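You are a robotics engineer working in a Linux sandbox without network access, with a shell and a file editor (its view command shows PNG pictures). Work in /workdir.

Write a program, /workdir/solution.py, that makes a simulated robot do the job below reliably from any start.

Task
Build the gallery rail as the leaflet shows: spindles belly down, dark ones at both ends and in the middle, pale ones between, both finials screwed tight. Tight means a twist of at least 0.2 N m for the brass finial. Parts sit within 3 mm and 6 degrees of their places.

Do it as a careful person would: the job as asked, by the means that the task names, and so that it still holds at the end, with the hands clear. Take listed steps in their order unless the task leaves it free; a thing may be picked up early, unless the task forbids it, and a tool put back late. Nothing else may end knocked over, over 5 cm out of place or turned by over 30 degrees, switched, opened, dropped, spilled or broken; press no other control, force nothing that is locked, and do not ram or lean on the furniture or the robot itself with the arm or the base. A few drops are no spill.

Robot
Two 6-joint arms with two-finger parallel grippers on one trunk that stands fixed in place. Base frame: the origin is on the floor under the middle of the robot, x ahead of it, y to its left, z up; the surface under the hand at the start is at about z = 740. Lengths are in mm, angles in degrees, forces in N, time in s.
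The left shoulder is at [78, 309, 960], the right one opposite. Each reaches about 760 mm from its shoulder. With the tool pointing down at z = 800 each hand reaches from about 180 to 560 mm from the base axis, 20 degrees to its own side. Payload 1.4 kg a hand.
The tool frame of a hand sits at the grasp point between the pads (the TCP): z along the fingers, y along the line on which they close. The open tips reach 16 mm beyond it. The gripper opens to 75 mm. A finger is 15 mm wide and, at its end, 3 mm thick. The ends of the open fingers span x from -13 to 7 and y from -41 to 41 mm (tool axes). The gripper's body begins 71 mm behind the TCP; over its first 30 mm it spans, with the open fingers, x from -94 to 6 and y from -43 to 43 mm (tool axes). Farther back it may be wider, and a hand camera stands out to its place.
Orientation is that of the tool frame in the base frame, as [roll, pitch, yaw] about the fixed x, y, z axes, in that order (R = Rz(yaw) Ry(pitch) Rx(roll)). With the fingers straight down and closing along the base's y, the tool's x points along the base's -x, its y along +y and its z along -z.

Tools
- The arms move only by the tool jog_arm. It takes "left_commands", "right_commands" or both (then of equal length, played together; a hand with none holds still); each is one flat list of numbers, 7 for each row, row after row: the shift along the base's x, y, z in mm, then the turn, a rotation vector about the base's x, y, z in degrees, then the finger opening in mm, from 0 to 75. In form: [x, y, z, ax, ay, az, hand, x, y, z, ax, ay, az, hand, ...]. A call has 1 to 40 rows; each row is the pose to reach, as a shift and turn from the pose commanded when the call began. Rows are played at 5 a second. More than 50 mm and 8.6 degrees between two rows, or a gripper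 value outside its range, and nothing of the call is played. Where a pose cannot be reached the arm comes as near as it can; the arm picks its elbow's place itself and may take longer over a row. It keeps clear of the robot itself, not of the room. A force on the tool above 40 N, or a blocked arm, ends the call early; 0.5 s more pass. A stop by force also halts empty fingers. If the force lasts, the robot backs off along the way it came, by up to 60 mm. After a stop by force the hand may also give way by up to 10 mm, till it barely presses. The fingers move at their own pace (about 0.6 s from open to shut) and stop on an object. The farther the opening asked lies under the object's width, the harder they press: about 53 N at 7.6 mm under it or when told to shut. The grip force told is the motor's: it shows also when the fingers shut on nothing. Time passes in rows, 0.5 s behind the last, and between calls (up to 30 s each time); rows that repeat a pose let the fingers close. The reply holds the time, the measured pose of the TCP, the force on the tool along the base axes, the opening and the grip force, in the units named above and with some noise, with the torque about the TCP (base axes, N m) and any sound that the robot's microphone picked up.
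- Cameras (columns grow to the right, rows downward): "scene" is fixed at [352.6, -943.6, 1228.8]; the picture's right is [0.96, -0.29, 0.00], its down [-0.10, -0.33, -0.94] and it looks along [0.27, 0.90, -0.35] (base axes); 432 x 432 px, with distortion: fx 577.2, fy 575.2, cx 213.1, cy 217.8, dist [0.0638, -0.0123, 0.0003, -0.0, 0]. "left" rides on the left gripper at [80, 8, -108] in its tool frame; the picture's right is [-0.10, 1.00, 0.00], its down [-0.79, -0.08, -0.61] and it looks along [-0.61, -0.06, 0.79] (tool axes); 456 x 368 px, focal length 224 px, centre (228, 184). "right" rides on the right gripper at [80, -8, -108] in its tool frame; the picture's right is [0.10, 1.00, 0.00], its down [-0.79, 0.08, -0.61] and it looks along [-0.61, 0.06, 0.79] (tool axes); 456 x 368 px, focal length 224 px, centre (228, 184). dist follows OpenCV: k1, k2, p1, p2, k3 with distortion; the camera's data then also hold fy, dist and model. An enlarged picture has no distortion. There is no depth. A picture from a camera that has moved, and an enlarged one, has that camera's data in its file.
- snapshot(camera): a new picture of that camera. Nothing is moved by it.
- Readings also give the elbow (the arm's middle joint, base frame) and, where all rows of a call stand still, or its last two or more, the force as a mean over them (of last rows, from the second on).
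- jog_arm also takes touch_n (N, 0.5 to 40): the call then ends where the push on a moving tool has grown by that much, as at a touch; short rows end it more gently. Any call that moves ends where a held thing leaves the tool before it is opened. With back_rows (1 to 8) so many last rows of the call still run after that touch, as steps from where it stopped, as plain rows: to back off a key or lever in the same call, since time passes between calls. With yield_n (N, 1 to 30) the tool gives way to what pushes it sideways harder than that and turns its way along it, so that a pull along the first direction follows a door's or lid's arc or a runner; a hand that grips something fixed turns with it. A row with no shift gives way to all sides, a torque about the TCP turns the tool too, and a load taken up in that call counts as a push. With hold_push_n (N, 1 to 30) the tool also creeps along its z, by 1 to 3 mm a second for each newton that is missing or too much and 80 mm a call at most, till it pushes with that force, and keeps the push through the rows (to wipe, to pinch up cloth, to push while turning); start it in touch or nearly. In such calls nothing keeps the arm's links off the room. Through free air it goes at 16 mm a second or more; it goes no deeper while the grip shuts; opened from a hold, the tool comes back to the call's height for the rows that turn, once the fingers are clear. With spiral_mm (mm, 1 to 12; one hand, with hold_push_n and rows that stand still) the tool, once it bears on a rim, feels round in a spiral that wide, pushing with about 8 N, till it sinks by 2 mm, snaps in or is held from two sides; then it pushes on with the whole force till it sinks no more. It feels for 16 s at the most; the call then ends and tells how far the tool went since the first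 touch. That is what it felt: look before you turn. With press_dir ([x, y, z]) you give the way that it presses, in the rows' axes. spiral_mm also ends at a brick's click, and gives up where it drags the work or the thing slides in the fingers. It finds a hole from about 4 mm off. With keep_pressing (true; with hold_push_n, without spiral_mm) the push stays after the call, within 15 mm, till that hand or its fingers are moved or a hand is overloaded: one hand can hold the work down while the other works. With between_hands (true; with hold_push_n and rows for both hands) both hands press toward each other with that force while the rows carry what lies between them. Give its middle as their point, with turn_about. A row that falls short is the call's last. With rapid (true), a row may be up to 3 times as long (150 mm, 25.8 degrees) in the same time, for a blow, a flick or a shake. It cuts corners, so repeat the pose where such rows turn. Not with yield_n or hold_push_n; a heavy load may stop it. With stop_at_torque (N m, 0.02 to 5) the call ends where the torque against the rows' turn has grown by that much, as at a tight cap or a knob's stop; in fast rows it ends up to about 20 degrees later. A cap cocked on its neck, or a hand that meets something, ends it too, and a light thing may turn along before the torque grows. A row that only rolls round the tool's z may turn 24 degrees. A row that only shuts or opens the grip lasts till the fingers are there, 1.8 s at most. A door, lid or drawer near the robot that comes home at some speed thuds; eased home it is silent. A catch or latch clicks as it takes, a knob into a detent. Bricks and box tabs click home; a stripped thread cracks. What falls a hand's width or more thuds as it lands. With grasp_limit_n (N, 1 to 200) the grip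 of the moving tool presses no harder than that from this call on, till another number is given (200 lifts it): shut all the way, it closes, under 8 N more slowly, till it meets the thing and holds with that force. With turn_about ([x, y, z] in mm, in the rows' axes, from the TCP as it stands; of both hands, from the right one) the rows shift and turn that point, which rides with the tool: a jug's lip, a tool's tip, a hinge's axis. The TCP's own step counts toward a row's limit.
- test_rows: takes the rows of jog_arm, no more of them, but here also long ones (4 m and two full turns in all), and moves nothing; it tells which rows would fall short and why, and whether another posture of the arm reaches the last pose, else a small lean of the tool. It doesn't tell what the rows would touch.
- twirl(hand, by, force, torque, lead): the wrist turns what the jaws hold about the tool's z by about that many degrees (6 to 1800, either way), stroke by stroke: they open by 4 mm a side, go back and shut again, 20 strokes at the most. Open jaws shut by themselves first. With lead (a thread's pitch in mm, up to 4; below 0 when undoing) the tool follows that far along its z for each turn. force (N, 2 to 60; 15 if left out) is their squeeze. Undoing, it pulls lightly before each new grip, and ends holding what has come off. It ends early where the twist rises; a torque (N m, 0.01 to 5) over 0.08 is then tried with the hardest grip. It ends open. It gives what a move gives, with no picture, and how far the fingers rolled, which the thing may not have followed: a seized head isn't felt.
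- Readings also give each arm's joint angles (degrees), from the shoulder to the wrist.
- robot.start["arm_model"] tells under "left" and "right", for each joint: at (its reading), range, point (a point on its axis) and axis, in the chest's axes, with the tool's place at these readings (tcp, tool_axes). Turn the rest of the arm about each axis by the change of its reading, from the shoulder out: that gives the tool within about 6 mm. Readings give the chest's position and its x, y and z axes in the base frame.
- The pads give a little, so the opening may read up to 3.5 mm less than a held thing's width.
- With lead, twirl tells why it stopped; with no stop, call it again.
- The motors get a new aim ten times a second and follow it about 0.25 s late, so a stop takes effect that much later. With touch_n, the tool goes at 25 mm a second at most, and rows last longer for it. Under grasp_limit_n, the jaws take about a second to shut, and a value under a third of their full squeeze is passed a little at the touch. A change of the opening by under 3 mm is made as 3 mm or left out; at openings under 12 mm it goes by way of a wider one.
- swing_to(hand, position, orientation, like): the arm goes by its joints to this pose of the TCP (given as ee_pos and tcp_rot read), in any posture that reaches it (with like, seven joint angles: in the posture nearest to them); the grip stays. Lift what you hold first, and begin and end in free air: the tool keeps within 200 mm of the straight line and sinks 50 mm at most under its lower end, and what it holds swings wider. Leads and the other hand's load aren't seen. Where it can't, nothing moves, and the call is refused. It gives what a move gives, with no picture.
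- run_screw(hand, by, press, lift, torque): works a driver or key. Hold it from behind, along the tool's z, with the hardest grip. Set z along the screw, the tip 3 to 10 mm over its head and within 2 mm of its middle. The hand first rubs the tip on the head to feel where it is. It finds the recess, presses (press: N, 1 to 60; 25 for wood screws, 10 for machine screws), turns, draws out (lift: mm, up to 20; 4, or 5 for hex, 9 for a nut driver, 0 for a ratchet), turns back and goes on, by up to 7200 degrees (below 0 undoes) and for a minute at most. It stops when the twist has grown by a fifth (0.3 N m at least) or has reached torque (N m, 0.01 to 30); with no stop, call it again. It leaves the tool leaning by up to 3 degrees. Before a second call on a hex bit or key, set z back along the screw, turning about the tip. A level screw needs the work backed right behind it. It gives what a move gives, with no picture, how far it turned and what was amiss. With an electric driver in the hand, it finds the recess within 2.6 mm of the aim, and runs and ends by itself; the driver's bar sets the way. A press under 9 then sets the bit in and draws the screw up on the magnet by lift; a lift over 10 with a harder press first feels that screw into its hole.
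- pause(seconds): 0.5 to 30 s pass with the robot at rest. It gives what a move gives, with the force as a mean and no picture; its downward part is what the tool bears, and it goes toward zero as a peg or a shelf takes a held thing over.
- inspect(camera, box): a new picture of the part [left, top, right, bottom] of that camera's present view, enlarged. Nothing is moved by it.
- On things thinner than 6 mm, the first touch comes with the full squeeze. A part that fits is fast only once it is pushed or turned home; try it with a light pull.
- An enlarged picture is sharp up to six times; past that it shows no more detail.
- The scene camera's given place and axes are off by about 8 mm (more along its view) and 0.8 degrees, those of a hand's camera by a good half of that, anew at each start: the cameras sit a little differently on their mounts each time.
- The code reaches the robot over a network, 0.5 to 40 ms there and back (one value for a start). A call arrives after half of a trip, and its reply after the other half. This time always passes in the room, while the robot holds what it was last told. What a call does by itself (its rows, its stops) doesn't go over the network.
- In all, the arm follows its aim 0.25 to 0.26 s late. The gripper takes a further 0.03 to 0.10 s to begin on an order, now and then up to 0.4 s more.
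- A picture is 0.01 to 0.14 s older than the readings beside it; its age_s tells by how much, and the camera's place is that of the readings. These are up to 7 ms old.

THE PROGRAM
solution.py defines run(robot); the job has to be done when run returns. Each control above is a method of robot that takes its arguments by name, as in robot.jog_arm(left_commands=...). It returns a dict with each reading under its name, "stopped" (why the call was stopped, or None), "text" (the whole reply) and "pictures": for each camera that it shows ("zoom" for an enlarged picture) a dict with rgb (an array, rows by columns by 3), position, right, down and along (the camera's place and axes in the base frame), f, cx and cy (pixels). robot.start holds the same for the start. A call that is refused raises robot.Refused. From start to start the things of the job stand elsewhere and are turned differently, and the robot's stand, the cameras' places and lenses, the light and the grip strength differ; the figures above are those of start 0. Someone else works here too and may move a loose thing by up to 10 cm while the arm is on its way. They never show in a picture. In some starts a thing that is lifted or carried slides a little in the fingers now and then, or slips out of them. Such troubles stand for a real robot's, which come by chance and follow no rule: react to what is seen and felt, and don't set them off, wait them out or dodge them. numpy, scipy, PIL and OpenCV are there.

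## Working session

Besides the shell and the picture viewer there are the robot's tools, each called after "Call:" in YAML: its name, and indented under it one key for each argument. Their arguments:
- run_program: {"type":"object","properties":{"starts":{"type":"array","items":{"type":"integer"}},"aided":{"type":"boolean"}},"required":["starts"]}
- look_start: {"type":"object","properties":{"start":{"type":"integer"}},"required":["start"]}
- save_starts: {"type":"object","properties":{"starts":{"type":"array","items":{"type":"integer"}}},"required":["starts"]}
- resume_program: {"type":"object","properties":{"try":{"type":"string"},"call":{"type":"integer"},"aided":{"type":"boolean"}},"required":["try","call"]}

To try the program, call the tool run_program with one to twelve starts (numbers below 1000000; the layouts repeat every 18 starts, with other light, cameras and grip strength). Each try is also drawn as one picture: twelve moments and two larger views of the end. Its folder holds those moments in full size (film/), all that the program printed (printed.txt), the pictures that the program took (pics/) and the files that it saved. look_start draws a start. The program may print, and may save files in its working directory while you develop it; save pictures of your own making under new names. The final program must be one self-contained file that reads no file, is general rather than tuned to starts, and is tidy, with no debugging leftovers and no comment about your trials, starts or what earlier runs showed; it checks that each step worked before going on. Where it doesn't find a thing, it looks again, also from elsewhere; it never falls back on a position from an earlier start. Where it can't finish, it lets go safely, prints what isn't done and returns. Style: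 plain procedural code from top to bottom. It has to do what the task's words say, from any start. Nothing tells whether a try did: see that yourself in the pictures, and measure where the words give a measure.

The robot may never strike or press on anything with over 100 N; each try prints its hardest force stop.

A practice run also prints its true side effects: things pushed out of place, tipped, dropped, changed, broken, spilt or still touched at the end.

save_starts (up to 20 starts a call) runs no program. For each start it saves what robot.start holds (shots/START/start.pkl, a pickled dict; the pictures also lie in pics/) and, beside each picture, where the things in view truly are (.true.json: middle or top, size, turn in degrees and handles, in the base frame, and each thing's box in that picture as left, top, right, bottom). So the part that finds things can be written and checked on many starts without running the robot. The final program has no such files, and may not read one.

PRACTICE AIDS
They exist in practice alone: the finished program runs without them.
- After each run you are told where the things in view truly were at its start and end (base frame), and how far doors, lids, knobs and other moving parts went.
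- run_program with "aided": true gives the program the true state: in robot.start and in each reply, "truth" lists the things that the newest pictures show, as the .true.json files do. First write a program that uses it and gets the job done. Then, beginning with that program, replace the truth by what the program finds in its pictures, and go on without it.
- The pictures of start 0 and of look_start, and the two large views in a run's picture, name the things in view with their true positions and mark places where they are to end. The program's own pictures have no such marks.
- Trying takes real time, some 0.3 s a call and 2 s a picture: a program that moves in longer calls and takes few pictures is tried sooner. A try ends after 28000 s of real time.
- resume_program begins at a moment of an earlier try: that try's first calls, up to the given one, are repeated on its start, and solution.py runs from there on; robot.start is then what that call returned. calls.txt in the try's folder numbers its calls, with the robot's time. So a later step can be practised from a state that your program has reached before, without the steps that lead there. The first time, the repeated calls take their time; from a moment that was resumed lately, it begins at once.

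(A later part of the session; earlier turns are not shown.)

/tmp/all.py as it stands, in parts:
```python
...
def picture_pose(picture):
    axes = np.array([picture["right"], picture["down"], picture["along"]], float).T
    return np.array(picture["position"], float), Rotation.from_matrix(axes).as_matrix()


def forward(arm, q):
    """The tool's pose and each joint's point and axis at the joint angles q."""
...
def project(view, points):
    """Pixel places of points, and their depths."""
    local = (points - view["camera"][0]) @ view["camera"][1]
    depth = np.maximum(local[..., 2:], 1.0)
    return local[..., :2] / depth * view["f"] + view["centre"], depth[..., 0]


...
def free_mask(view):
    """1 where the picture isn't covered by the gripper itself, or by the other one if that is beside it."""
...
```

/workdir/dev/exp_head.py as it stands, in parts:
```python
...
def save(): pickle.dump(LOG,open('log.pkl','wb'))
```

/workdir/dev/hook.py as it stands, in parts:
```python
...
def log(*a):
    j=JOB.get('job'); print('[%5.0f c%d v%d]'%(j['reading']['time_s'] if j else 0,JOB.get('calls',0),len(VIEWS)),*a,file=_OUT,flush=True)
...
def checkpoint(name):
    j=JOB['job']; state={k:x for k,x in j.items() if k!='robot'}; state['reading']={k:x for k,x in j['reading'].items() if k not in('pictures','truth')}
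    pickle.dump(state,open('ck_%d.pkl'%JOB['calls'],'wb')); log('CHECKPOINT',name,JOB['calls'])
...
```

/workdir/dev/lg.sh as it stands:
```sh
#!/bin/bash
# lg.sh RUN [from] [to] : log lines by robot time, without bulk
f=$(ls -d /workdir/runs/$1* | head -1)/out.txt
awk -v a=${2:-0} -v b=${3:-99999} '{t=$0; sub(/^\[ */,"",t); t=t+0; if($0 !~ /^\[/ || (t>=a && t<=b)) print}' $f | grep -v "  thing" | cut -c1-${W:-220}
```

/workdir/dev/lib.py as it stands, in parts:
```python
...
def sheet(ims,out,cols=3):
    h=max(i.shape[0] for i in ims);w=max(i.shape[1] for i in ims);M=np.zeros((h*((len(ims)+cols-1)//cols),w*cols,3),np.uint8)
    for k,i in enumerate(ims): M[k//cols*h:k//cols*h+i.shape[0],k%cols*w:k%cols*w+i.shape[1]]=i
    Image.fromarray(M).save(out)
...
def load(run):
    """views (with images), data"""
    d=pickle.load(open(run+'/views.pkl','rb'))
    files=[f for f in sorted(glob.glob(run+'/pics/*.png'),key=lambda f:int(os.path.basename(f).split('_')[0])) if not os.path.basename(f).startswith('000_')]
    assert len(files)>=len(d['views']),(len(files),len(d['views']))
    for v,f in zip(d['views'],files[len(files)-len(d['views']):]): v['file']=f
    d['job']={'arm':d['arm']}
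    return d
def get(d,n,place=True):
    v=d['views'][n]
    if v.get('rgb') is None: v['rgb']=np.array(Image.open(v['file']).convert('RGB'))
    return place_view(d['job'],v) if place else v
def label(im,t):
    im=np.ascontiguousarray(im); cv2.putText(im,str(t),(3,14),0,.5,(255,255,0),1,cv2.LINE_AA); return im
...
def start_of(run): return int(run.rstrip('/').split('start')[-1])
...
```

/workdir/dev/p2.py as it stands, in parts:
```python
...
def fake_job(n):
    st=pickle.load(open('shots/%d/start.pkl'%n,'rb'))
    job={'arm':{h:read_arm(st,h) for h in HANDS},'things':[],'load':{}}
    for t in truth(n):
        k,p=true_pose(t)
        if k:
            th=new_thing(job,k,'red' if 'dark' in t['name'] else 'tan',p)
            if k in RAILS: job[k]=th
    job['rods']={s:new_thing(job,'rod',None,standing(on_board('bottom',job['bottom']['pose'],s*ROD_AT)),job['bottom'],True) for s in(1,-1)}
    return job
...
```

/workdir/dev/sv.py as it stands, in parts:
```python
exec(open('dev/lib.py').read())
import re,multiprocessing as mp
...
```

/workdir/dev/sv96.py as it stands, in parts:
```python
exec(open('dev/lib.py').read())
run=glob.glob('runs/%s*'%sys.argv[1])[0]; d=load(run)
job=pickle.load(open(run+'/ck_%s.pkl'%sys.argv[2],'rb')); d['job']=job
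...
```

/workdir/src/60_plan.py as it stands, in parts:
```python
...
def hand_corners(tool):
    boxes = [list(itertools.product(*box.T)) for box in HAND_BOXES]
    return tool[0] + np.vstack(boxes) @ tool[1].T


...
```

View /workdir/out/scenes.png

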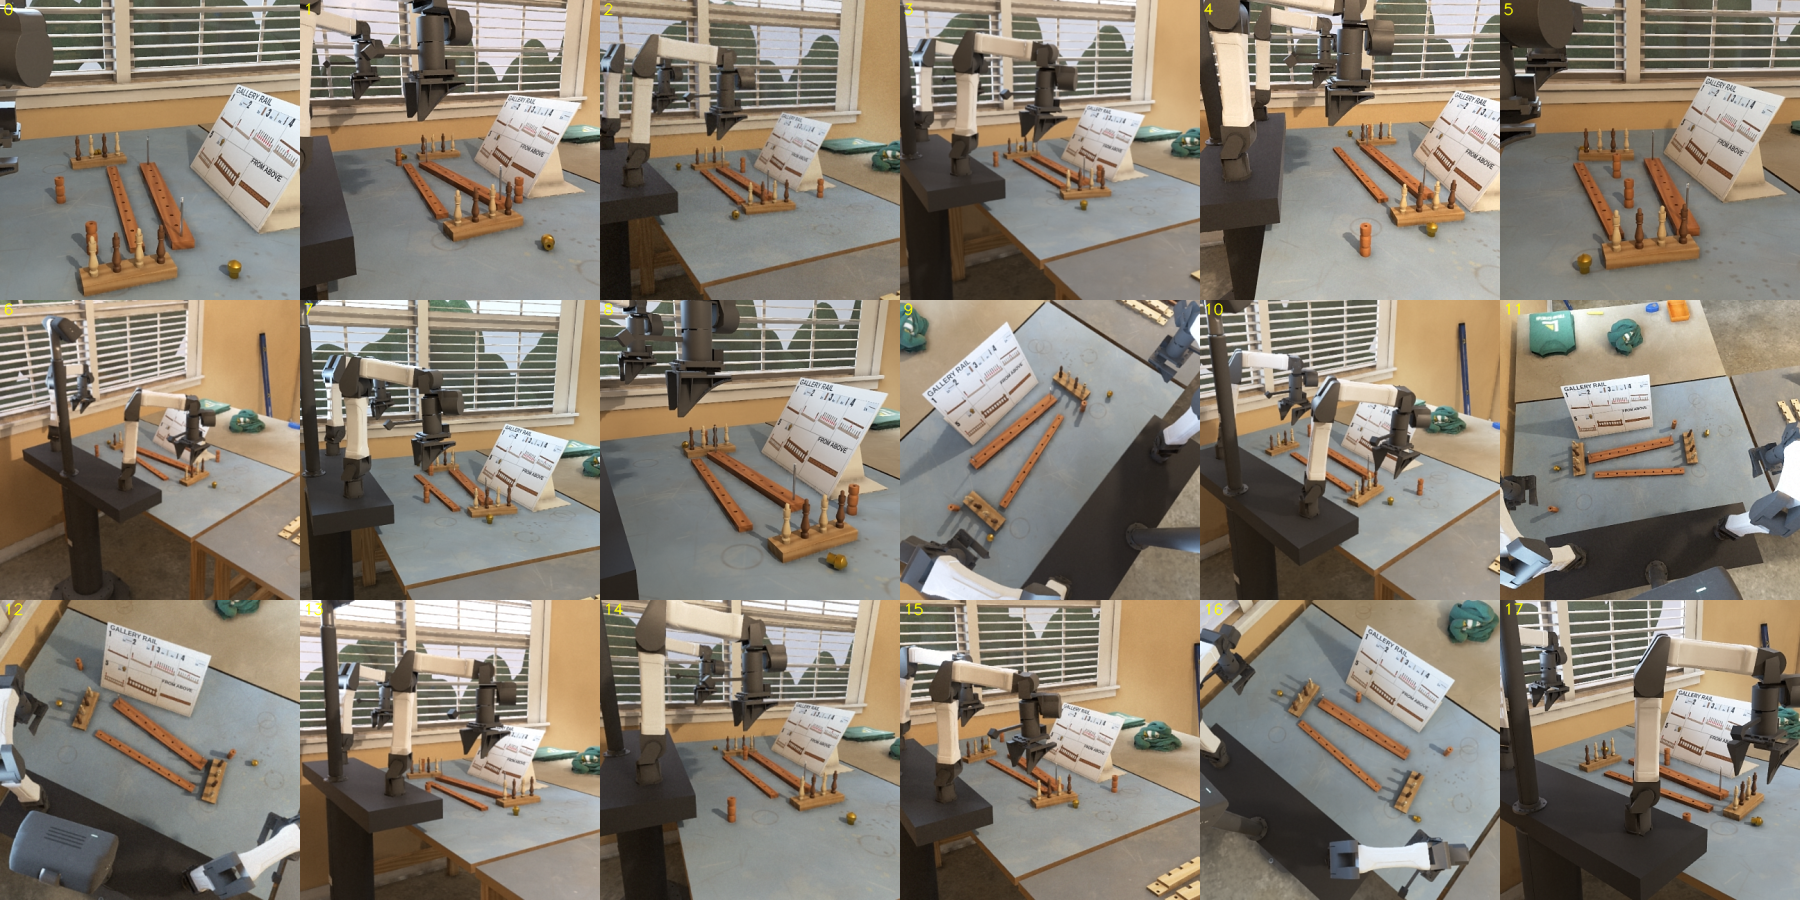

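```bash
cd /workdir; grep -l "leant on\|hardest press\|force on the tool\|blocked" runs/*/out.txt | tr '\n' ' '; echo; grep "> take\|DROP\|leant" runs/054_start20/out.txt | head -6 | cut -c1-230; cat shots/2/pics/*scene.true.json | head -c 900; echo; python3 - <<'EOF'
exec(open('dev/lib.py').read())
ims=[]
for s in range(18):
    st=pickle.load(open('shots/%d/start.pkl'%s,'rb')); p=st['pictures']['left']
    view={'camera':picture_pose(p),'f':p['f'],'centre':np.array([p['cx'],p['cy']])-.5}
    xs=np.arange(100,800,2.); ys=np.arange(850,350,-2.)
    G=np.dstack([*np.meshgrid(xs,ys),np.full((len(ys),len(xs)),740.)])
    px,dep=project(view,G)
    im=cv2.remap(np.asarray(p['rgb']),px.astype(np.float32),None,cv2.INTER_LINEAR)
    for y in (500,600,700,800):
        r=int((850-y)/2); im[r,::6]=(255,0,0); cv2.putText(im,str(y),(320,r-2),0,.35,(255,255,0),1)
    ims.append(label(im,s))
sheet(ims,'out/walls.png',5)
EOF
```

```text
runs/015_start7/out.txt runs/036_start41/out.txt runs/050_start96/out.txt runs/054_start20/out.txt runs/054_start64/out.txt 
[  146 c113 v64] > take ('left', 'post', 'red', '[623.3  85.3 796. ] yaw -15 pitch 43', '->', '[429.4 144.3 816. ] yaw -30 pitch 43', np.float64(7.0))
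[  166 c130 v66] DROP at post [469.84 137.48 923.95]
[  231 c181 v94] > take ('left', 'post', 'red', '[503.7 125.3 759.4] yaw -40 pitch 30', '->', '[319.8 465.2 796. ] yaw 135 pitch -60', np.float64(58.3))
[  268 c201 v96]    < jog_arm stopped in row 23 (left hand): the arm was blocked (forearm on something outside); the commanded pose is now the measured one the left forearm leant on something, up to 19 N|stops so far: 1|stopped in
[  273 c202 v96]    < jog_arm stopped in row 3 (left hand): the arm was blocked; the commanded pose is now the measured one the left forearm leant on something, up to 12 N|stops so far: 2|stopped in row 3 (left hand): the arm was 
[  274 c203 v96]    < jog_arm stopped in row 4 (left hand): the arm was blocked (forearm on something outside); the commanded pose is now the measured one the left forearm leant on something, up to 26 N|stops so far: 3|stopped in 
{"time_s": 0.0, "things": [{"name": "bottom rail", "centre": [541.0, -82.0, 798.0], "size": [470.0, 50.0, 115.0], "yaw": -89.0, "tilt": 0, "foot_top_z": [740.0, 855.0], "box": [166, 213, 249, 290]}, {"name": "top rail", "centre": [440.0, -79.0, 747.0], "size": [470.0, 32.0, 14.0], "yaw": -93.0, "tilt": 0, "foot_top_z": [740.0, 754.0], "box": [144, 244, 210, 296]}, {"name": "end post", "centre": [621.0, 86.0, 775.0], "size": [24.0, 24.0, 70.0], "yaw": 100.0, "tilt": 0, "foot_top_z": [740.0, 810.0], "box": [202, 227, 209, 249]}, {"name": "end post", "centre": [736.0, -357.0, 775.0], "size": [24.0, 24.0, 70.0], "yaw": 25.0, "tilt": 0, "foot_top_z": [740.0, 810.0], "box": [312, 257, 323, 285]}, {"name": "dark spindle", "centre": [450.0, 231.0, 797.0], "size": [18.0, 18.0, 94.0], "yaw": -88.0, "tilt": 0, "foot_top_z": [750.0, 844.0], "box": [138, 213, 143, 237]}, {"name": "pale spindle", "cen
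```

View /workdir/out/walls.png

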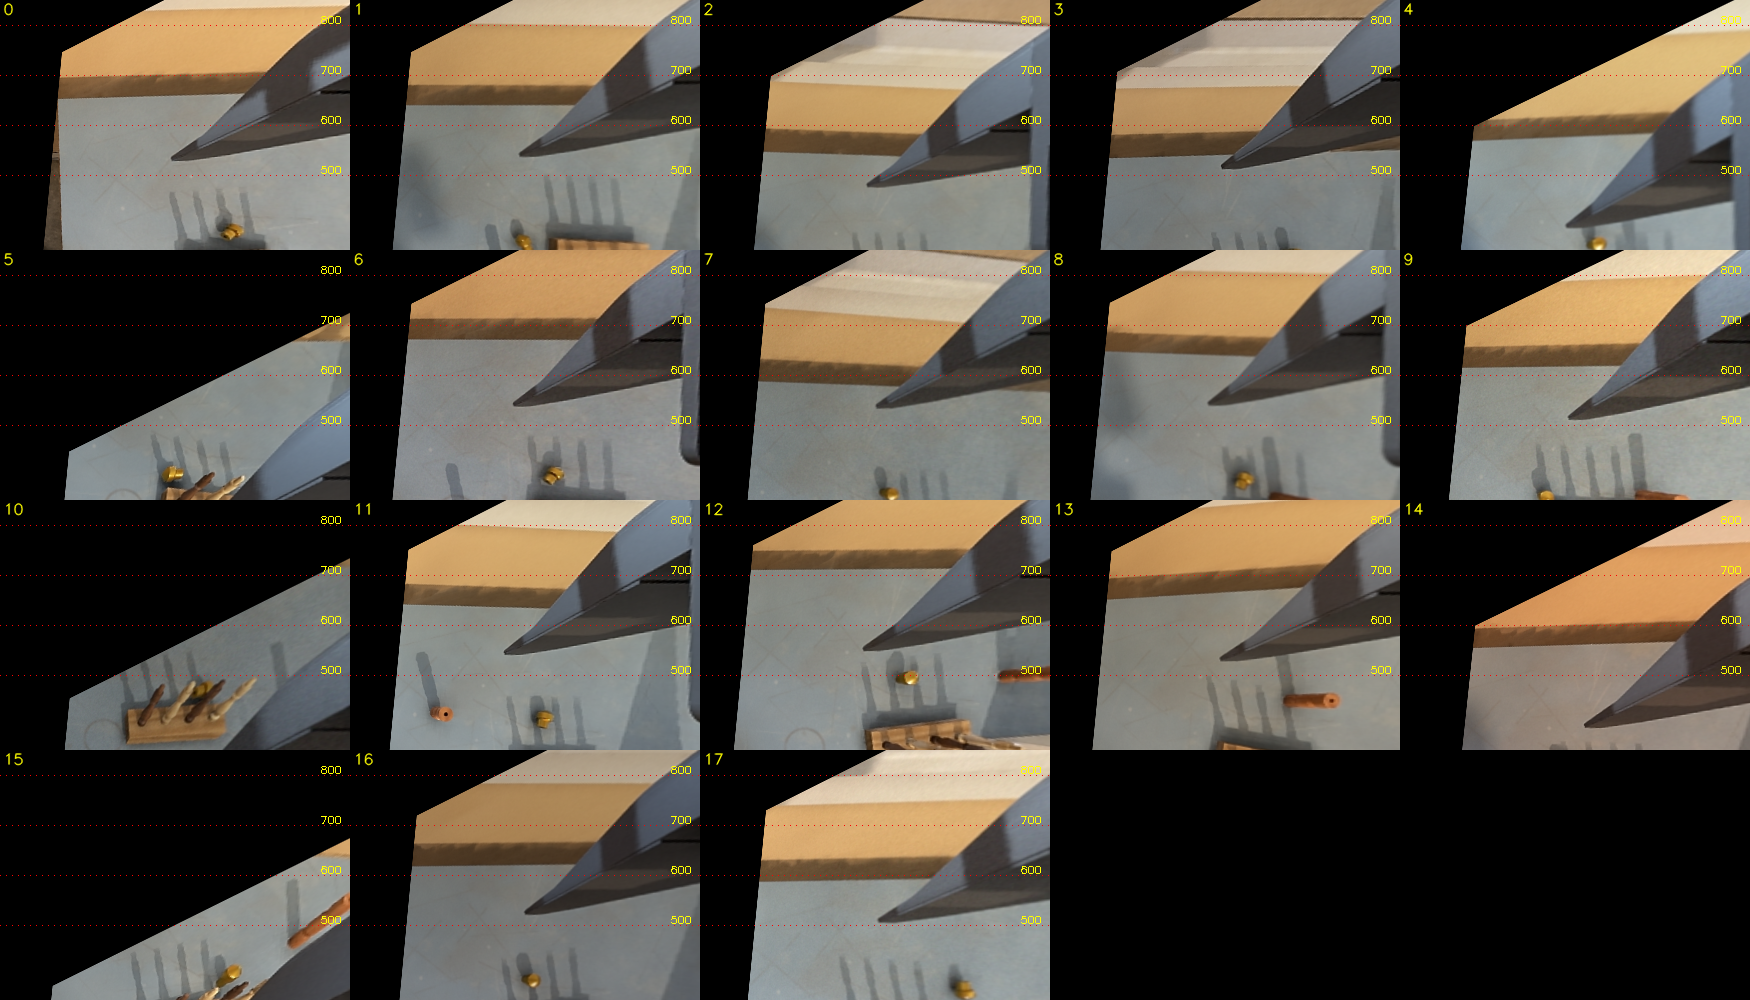

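```bash
cd /workdir; sed -n 60,296p src/40_calib.py | grep -n "ROUND\|ELSEWHERE\|LOOKOUT" ; sed -n '/^def lookout/,$p' src/40_calib.py; sed -n '/^ROUND/,+8p' src/40_calib.py;  grep -h "leant on\|force on the tool\|blocked" runs/015_start7/out.txt runs/036_start41/out.txt runs/050_start96/out.txt | cut -c1-200 | head -8
```

```text
199:ROUND = [(330, 80, 1000, 0, 20), (300, 130, 1000, 0, 0), (300, 420, 1000, 0, 0), (400, 430, 1000, 0, 22),
203:GALLERY_LOOKOUT = 320, 140, 960, 0, 25
205:ELSEWHERE = [(0, 0, 0, 0, 0), (60, 0, -15, 0, 8), (-15, 50, -30, 12, -8)]
219:            for spot in ROUND + CLOSER:
def lookout(hand, spot):
    x, y, z, yaw, pitch = spot
    return np.array([x, SIDE[hand] * y, z], float), tool_rotation(SIDE[hand] * yaw, pitch)


def calibrate(job):
    """Finds each arm's errors from pictures of the rails' holes and of its fingertips. Gives the rails' poses and the views."""
    for lean in (0, 8, -8):
        stations, tips = [], []
        for hand in HANDS:
            tips += see_fingertips(job, hand)
            for spot in ROUND + CLOSER:
                job["opening"][hand] = 75 if spot in CLOSER[1:3] else 0
                travel(job, {hand: lookout(hand, np.add(spot, [0, 0, 0, lean, 0]))})
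                if job["opening"][hand]:
                    set_fingers(job, {hand: 75})
                    tips += see_fingertips(job, hand)
                stations.append(look_wide(job, hand))
            greys = [table_grey(view) for views in stations for view in views if view["hand"] == hand]
            job["arm"][hand]["grey"] = np.median(greys, axis=0)
            job["opening"][hand] = 75
            park(job, [hand])
        rails = fit_arms(job, stations, tips)
        if rails:
            return rails, [place_view(job, view) for views in stations for view in views]
        for hand in HANDS:
            job["arm"][hand]["errors"] = ERROR_MEAN.copy()
    raise Trouble("the two rails weren't found")


ROUND = [(330, 80, 1000, 0, 20), (300, 130, 1000, 0, 0), (300, 420, 1000, 0, 0), (400, 430, 1000, 0, 22),
         (440, 230, 1000, 0, 22), (430, 400, 970, -65, 22), (420, 170, 970, 55, 22)]
CLOSER = [(480, 130, 930, -80, 12), (420, 60, 910, -20, 0), (430, 120, 920, -25, 45), (510, 200, 920, -50, 32),
          (400, 120, 910, 25, 18)]
GALLERY_LOOKOUT = 320, 140, 960, 0, 25
# What is added to them in one round after another, so as to look from elsewhere.
ELSEWHERE = [(0, 0, 0, 0, 0), (60, 0, -15, 0, 8), (-15, 50, -30, 12, -8)]


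[   11 c10 v0]    < jog_arm stopped in row 1 (left hand): the force on the tool changed by as much as was asked; the commanded pose now lies on the row's line, as far along as the tool got stopped in 
[   12 c10 v0] raw [0, 0, -100] [305.5 328.7 803.1] stopped in row 1 (left hand): the force on the tool changed by as much as was asked; the commanded pose now lies on the row's line, as far along as 
stopped in row 1 (left hand): the force on the tool changed by as much as was asked; the commanded pose now lies on the row's line, as far along as the tool got
[ 1560 c1411 v418]    < jog_arm stopped in row 5 (left hand): the force on the tool passed its limit at 45 N (the readings are from after the stop); the commanded pose is now the measured one stops so
[  930 c876 v185]    < jog_arm stopped in row 6 (left hand): the arm was blocked (hand on something outside); the commanded pose is now the measured one stops so far: 1|stopped in row 6 (left hand): t
```

```bash
cd /workdir; cat > dev/mosaic.py <<'EOF'
exec(open('dev/lib.py').read())
ims=[]
for r in sys.argv[1:]:
    run=glob.glob('runs/%s*'%r)[0]; d=load(run)
    xs=np.arange(100,1100,3.); ys=np.arange(850,-850,-3.)
    G=np.dstack([*np.meshgrid(xs,ys),np.full((len(ys),len(xs)),740.)])
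    st=[]
    for n in range(60):
        if not 440<d['views'][n]['f']<460: continue
        v=get(d,n); px,dep=project(v,G); px=px.astype(np.float32)
        im=cv2.remap(v['rgb'],px,None,cv2.INTER_LINEAR).astype(np.float32); m=cv2.remap(free_mask(v).astype(np.float32),px,None,cv2.INTER_LINEAR)*(dep>40)
        im[m<.9]=np.nan; st.append(im)
    import warnings; warnings.simplefilter('ignore')
    im=np.nan_to_num(np.nanmedian(st,0)).astype(np.uint8)
    for y in (-700,-600,-500,500,600,700):
        k=int((850-y)/3); im[k,::6]=(255,0,0); cv2.putText(im,str(y),(300,k-2),0,.35,(255,255,0),1)
    for x in (700,800,900): im[::6,int((x-100)/3)]=(255,0,0)
    ims.append(label(im,r))
sheet(ims,'out/mosaic.png',5)
EOF
python3 dev/mosaic.py 054_start20 054_start64 053_start111 053_start115 053_start120
```

```text
(no output)
```

View /workdir/out/mosaic.png

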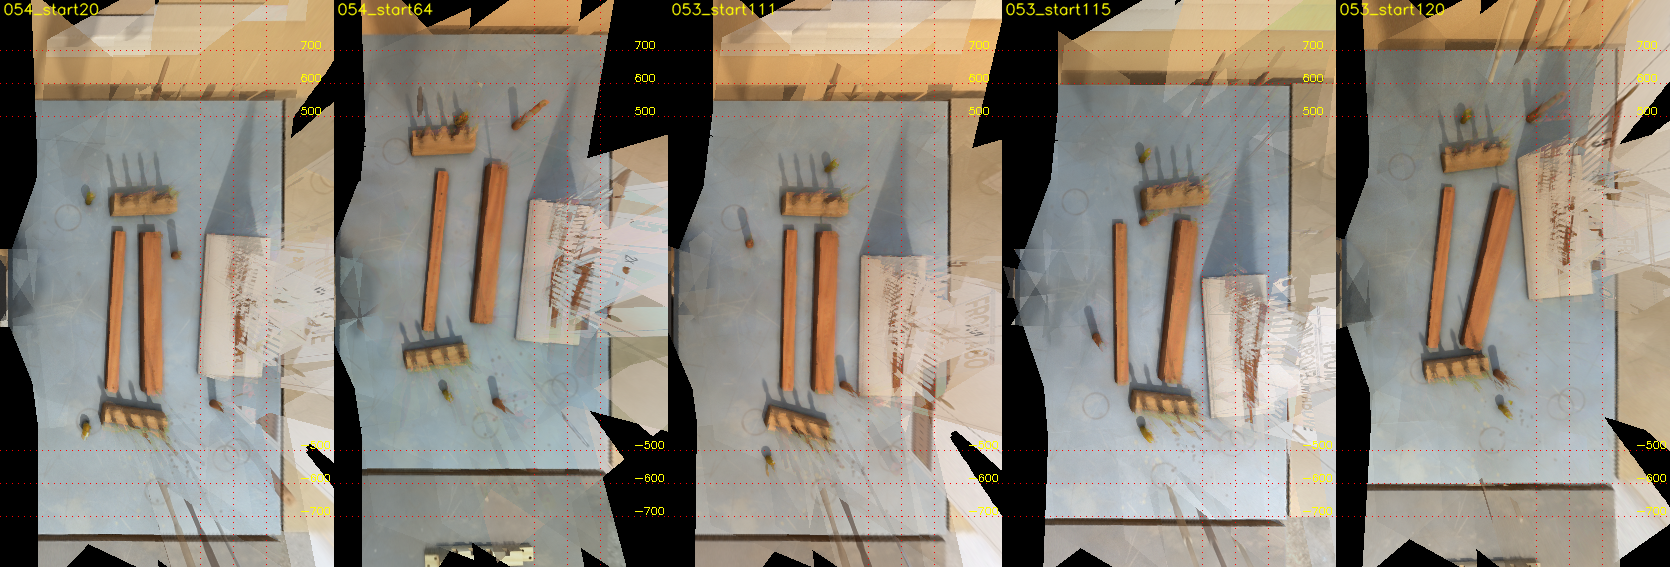

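```bash
cd /workdir; W=420 dev/lg.sh 054_start64 640 720 | grep -v "  fit\|resting\|None stops so far" | head -16; echo; grep -B3 -A2 "force on the tool" runs/036_start41/out.txt | cut -c1-200; python3 - <<'EOF'
exec(open('dev/lib.py').read())
d=load('runs/054_start64')
for n in (166,167):
    v=get(d,n); print(v['q'].round(1), v['tool'][0])
ims=[label(get(d,n)['rgb'].copy(),n) for n in (166,167)]
fs=sorted(glob.glob('runs/054_start64/film/*')); print(fs)
EOF
```

```text
[  640 c582 v166] CHECKPOINT round 582
[  640 c582 v166] > take ('left', 'spindle', 'tan', '[628.9 363.3 758. ] yaw 124 pitch -35', '->', '[235. 546. 758.] yaw 120 pitch -35', np.float64(59.6))
[  684 c601 v168]     creep 2 True 15 -2.2,-0.8,11.9 1.7,0.8,7.0 1.6,0.8,6.7 -2.7,-1.0,-1.3 1.6,1.8,5.8 1.0,0.7,3.7 -1.9,-0.3,-0.6 1.6,0.3,6.2 -0.3,-1.4,0.9 0.1,-1.3,2.2 0.2,-0.8,2.1 0.4,-0.6,2.3 -1.1,-0.6,-1.6 0.2,1.2,0.2 -0.7,0.8,-1.9 lag 0.0
[  685 c602 v168]     fingers {'left': 0} [(array([632.3, 367.4, 756.1]), array([ 0.1, -0.1,  0.3]), 12.8, 57.5)]
[  689 c607 v168]     ease_up -1.1,-0.4,0.1 -2.5,-0.9,1.6 1.0,0.2,9.9 -0.8,-1.2,11.6 -1.5,-1.5,13.4
[  691 c609 v168]    < jog_arm stopped in row 3 (left hand): the force on the tool passed its limit at 40 N (the readings are from after the stop); the commanded pose is now the measured one stops so far: 1, the hardest at 40 N|stopped in row 3 (left hand): the force on the tool passed its limit at 40 N (the readings are from after the stop); the commanded pose is now the measured one
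[  692 c609 v168] TROUBLE the arm met something on its way @ travel < take < set_aside < bring < fit_part
[  694 c611 v168]     fingers {'left': 0, 'right': 14.0} [(array([618.6, 362.6, 851.3]), array([-0.1, -0. ,  0.1]), 12.8, 58.7), (array([ 477.3, -169.2,  945.9]), array([-0.1, -0. , -0.3]), 14.0, 0.1)]
[  694 c612 v168]    < jog_arm stopped in row 5 (left hand): the force on the tool passed its limit at 40 N (the readings are from after the stop); the commanded pose is now the measured one stops so far: 2, the hardest at 40 N|stopped in row 5 (left hand): the force on the tool passed its limit at 40 N (the readings are from after the stop); the commanded pose is now the measured one
[  696 c612 v168] TROUBLE the arm met something on its way @ travel < free_hands < run < run < <module> < _run_code < _run_module_as_main
[  698 c614 v168]     fingers {'left': 0, 'right': 28.0} [(array([608.4, 358.7, 844.2]), array([-1.3, -0.5, -2.6]), 12.8, 57.5), (array([ 474.8, -170.3,  940.3]), array([0.6, 0.4, 0. ]), 28.0, 0.0)]
[  699 c616 v168]    < jog_arm stopped in row 3 (left hand): the force on the tool passed its limit at 40 N (the readings are from after the stop); the commanded pose is now the measured one left hand out of reach, approached as far as the arm can: row 2 (row 2: joint 4 at its end (1 is at the shoulder); short by 7.0 mm and 1.0 degrees)|stops so far: 3, the hardest at 40 N|stopped in row 3 (left hand): the force on t
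[  700 c616 v168] TROUBLE the arm met something on its way @ travel < free_hands < run < run < <module> < _run_code < _run_module_as_main
[  702 c618 v168]     fingers {'left': 0, 'right': 42.0} [(array([607.8, 358.9, 849.7]), array([-0.1, -0.1, -1. ]), 12.8, 57.8), (array([ 475.7, -169.9,  940.1]), array([-0. ,  0. , -0.1]), 42.0, 0.1)]
[  702 c619 v168]    < jog_arm stopped in row 5 (left hand): the force on the tool passed its limit at 40 N (the readings are from after the stop); the commanded pose is now the measured one stops so far: 4, the hardest at 40 N|stopped in row 5 (left hand): the force on the tool passed its limit at 40 N (the readings are from after the stop); the commanded pose is now the measured one
[  704 c619 v168] TROUBLE the arm met something on its way @ travel < free_hands < run < run < <module> < _run_code < _run_module_as_main

[ 1550 c1406 v418] CHECKPOINT round 1406
[ 1550 c1406 v418] TROUBLE the bottom rail is missing @ build < run < run < <module> < _run_code < _run_module_as_main
[ 1555 c1408 v418]     fingers {'left': 0, 'right': 14.0} [(array([272.2, 435.4, 998.4]), array([-0.3, -0. ,  0. ]), 24.0, 54.5), (array([ 416.2, -173.6,  969.1]), array([-0.3, -0.1,  0.6]), 14.1, 0.0
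[ 1560 c1411 v418]    < jog_arm stopped in row 5 (left hand): the force on the tool passed its limit at 45 N (the readings are from after the stop); the commanded pose is now the measured one stops so
[ 1562 c1411 v418] TROUBLE the arm met something on its way @ travel < set_down < put_away < run < run < <module> < _run_code
[-19.9  66.3  35.8  63.6  55.7 106.2] [628.63 366.76 885.8 ]
[-20.   78.2  38.5  51.1  55.4 103.9] [631.3  366.29 769.48]
['runs/054_start64/film/00_0s.png', 'runs/054_start64/film/01_40s.png', 'runs/054_start64/film/02_80s.png', 'runs/054_start64/film/03_132s.png', 'runs/054_start64/film/04_183s.png', 'runs/054_start64/film/05_255s.png', 'runs/054_start64/film/06_362s.png', 'runs/054_start64/film/07_495s.png', 'runs/054_start64/film/08_706s.png', 'runs/054_start64/film/09_825s.png', 'runs/054_start64/film/10_965s.png', 'runs/054_start64/film/11_1108s.png']
```

```bash
cd /workdir; cat > /tmp/w.py <<'EOF'
exec(open('dev/lib.py').read())
import warnings; warnings.simplefilter('ignore')
d=load('runs/054_start20')
# photo-consistency in the (y,z) section: lines parallel to x
vs=[get(d,n) for n in range(len(d['views'])) if 440<d['views'][n]['f']<460 and d['views'][n]['hand']=='left' and n<340 and (n<60 or 66<=n<94 or 166<=n<194 or 196<=n<280)]
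ys=np.arange(480,760,1.); zs=np.arange(1100,660,-1.)
Y,Z=np.meshgrid(ys,zs); out=[]
acc=0
for x in np.arange(250,600,25.):
    G=np.dstack([np.full(Y.shape,x),Y,Z]); st=[]
    for v in vs:
        px,dep=project(v,G); px=px.astype(np.float32)
        if 'g' not in v:
            g=cv2.GaussianBlur(np.log(v['rgb'].astype(np.float32)+8),(0,0),1.2); v['g']=np.sqrt((cv2.Sobel(g,-1,1,0)**2+cv2.Sobel(g,-1,0,1)**2).sum(2)); v['m']=cv2.erode(free_mask(v).astype(np.float32),np.ones((7,7)))
        im=cv2.remap(np.minimum(v['g'],.5),px,None,cv2.INTER_LINEAR); m=cv2.remap(v['m'],px,None,cv2.INTER_LINEAR)*(dep>40)
        im[m<.9]=np.nan; st.append(im)
    st=np.array(st); out.append(st)
a=np.nanmean(np.nanmean(np.array(out),0),0)
im=cv2.resize(np.dstack([np.clip(np.nan_to_num(a)*700,0,255).astype(np.uint8)]*3),None,fx=2,fy=2)
for y in range(500,760,50): im[::8,int((y-480)*2)]=(255,0,0); cv2.putText(im,str(y),(int((y-480)*2)+2,12),0,.4,(255,255,0),1)
for z in range(700,1100,50): im[int((1100-z)*2),::8]=(255,0,0); cv2.putText(im,str(z),(2,int((1100-z)*2)-2),0,.4,(255,255,0),1)
Image.fromarray(im).save('out/section.png')
EOF
python3 /tmp/w.py
```

```text
(no output)
```

View /workdir/out/section.png

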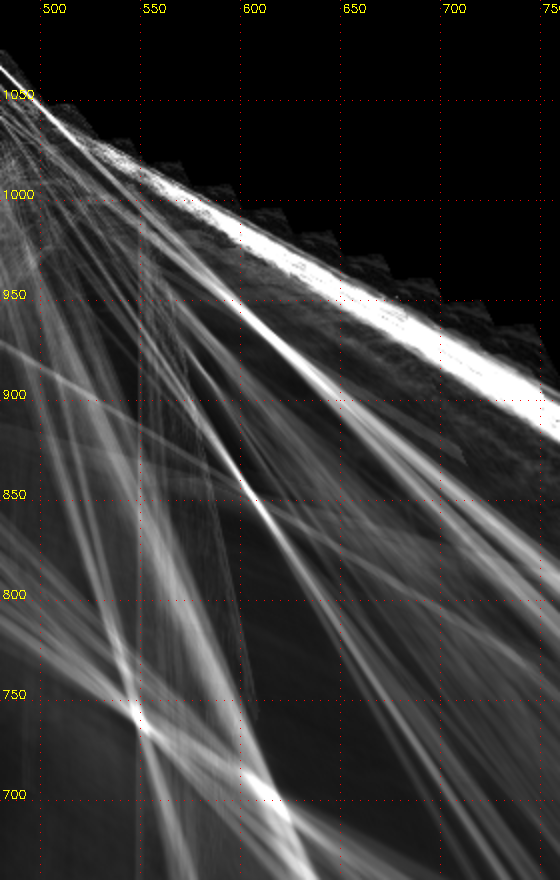

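```bash
cd /workdir; ls dev; sed -n '/^def colour_at/,/^def /p' src/*.py | head -16; cat > /tmp/q.py <<'EOF'
exec(open('dev/lib.py').read())
first=True
for run in sorted(glob.glob('runs/04[1-9]*')+glob.glob('runs/05[03]*'))+['runs/036_start41']:
    try: d=pickle.load(open(run+'/views.pkl','rb'))
    except Exception: continue
    vs=d['views']
    if len(vs)<100: continue
    if first:
        first=False; arm=d['arm']['left']; print(arm['range']); t,p,a=forward(arm,vs[0]['q']); print((p-t[0])@t[1])
    q=np.array([v['q'] for v in vs]); k=q[:,2].argmin()
    ym=[(max(hand_corners(v['tool'])[:,1].max(),forward(d['arm'][v['hand']],v['q'])[1][3:,1].max()+45),v['tool'][0].round()) for v in vs[60:] if v['tool'][0][2]<930]
    print(run[5:],start_of(run)%18,'min q2 %.0f'%q[k,2],vs[k]['tool'][0].round(),'ymax %.0f'%max(ym,key=lambda o:o[0])[0],max(ym,key=lambda o:o[0])[1])
EOF
python3 /tmp/q.py
```

```text
body.py
build.sh
c1.py
c2.py
c3.py
c4.py
c5.py
c6.py
c7.py
dr.sh
drop.py
e1.py
e2.py
e3.py
e4.py
e5.py
ed.py
exp_head.py
f1.py
fits.py
full.py
g1.py
h1.py
h2.py
h3.py
h4.py
hook.py
j1.py
j1a.py
j2.py
j3.py
kin.py
lay.py
lg.sh
lib.py
m1.py
m2.py
m3.py
m4.py
m5.py
m6.py
mont.py
mosaic.py
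p1.py
p2.py
p3.py
p4.py
p5.py
p6.py
prof.py
q1.py
q2.py
q3.py
q4.py
q5.py
q6.py
q7.py
q8.py
q9.py
r1.py
r2.py
r3.py
r4.py
r5.py
r6.py
r7.py
r8.py
r9.py
refit.py
resume.py
retight.py
s1.py
s2.py
s3.py
s4.py
s5.py
s6.py
s7.py
s8.py
s9.py
stress.py
sum.sh
sv.py
sv2.py
sv96.py
t1.py
t2.py
tab.py
x1.py
x2.py
def colour_at(views, colour, points):
    """The mean of a colour at points over the views that show them, and whether any does."""
    pixels = [project(view, points)[0] for view in views]
    seen = sum(sample(free_mask(view), p) for view, p in zip(views, pixels))
    return sum(sample(colour_map(view, colour), p) for view, p in zip(views, pixels)) / np.maximum(seen, 0.5), seen > 0.5


def hole_rows(points):
[[-148.  173.]
 [ -88.  118.]
 [   2.  175.]
 [ -88.   88.]
 [   2.  178.]
 [-118.  118.]]
[[ 239.92  -82.79   83.65]
 [ 220.75  -77.15   42.76]
 [ 197.6   -69.74 -220.11]
 [ -43.92    0.17 -240.3 ]
 [ -81.88   10.96 -166.36]
 [ -43.94   -0.02 -131.  ]]
041_start63 9 min q2 47 [422. -61. 912.] ymax 442 [357. 346. 776.]
041_start64 10 min q2 47 [427. -55. 912.] ymax 568 [484. 486. 773.]
041_start65 11 min q2 47 [421.  59. 912.] ymax 578 [328. 462. 886.]
041_start67 13 min q2 47 [421. -59. 910.] ymax 523 [535. 444. 809.]
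041_start68 14 min q2 47 [421. -60. 912.] ymax 468 [399. 318. 771.]
041_start71 17 min q2 47 [420. -59. 911.] ymax 505 [329. 438. 885.]
041_start72 0 min q2 47 [422. -60. 914.] ymax 578 [329. 462. 887.]
042_start64 10 min q2 45 [ 471. -120.  873.] ymax 87 [ 420. -120.  895.]
044_start71 17 min q2 57 [ 490. -399.  959.] ymax -173 [ 420. -224.  898.]
045_start71 17 min q2 41 [ 658. -306.  870.] ymax 56 [275.  -4. 885.]
046_start71 17 min q2 42 [ 538. -228.  891.] ymax 71 [274.   4. 891.]
047_start67 13 min q2 48 [421. -58. 912.] ymax 551 [329. 460. 775.]
047_start72 0 min q2 47 [422. -60. 913.] ymax 578 [325. 464. 772.]
047_start73 1 min q2 47 [421.  60. 911.] ymax 529 [446. 376. 772.]
047_start77 5 min q2 48 [420.  60. 910.] ymax 550 [406. 483. 772.]
047_start80 8 min q2 47 [422. -59. 914.] ymax 580 [329. 464. 887.]
047_start84 12 min q2 47 [422. -60. 911.] ymax 579 [480. 488. 776.]
047_start87 15 min q2 47 [421. -59. 912.] ymax 538 [666. 475. 807.]
047_start88 16 min q2 47 [421. -60. 911.] ymax 431 [464. 369. 776.]
050_start100 10 min q2 47 [425. -57. 911.] ymax 567 [483. 485. 772.]
050_start101 11 min q2 47 [423. -59. 913.] ymax 579 [325. 464. 773.]
050_start104 14 min q2 47 [422. -60. 912.] ymax 469 [399. 319. 771.]
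050_start92 2 min q2 47 [422.  60. 912.] ymax 307 [365. 244. 776.]
050_start93 3 min q2 47 [421. -61. 910.] ymax 403 [577. 340. 777.]
050_start94 4 min q2 48 [421.  60. 913.] ymax 401 [465. 338. 777.]
050_start96 6 min q2 39 [ 770. -253.  810.] ymax 496 [473. 398. 772.]
050_start99 9 min q2 47 [422. -60. 912.] ymax 444 [358. 348. 775.]
053_start110 2 min q2 47 [421. -60. 912.] ymax 373 [423. 317. 886.]
053_start111 3 min q2 47 [423.  59. 911.] ymax 405 [580. 343. 779.]
053_start115 7 min q2 47 [421. -60. 912.] ymax 550 [323. 459. 807.]
053_start117 9 min q2 47 [422. -60. 911.] ymax 442 [359. 347. 774.]
053_start119 11 min q2 47 [422. -60. 912.] ymax 580 [328. 464. 772.]
053_start120 12 min q2 47 [422.  60. 912.] ymax 579 [481. 488. 777.]
053_start121 13 min q2 47 [422.  61. 913.] ymax 555 [328. 464. 775.]
053_start124 16 min q2 47 [422.  60. 911.] ymax 431 [465. 370. 778.]
036_start41 5 min q2 48 [421. -60. 913.] ymax 510 [426. 273. 897.]
```

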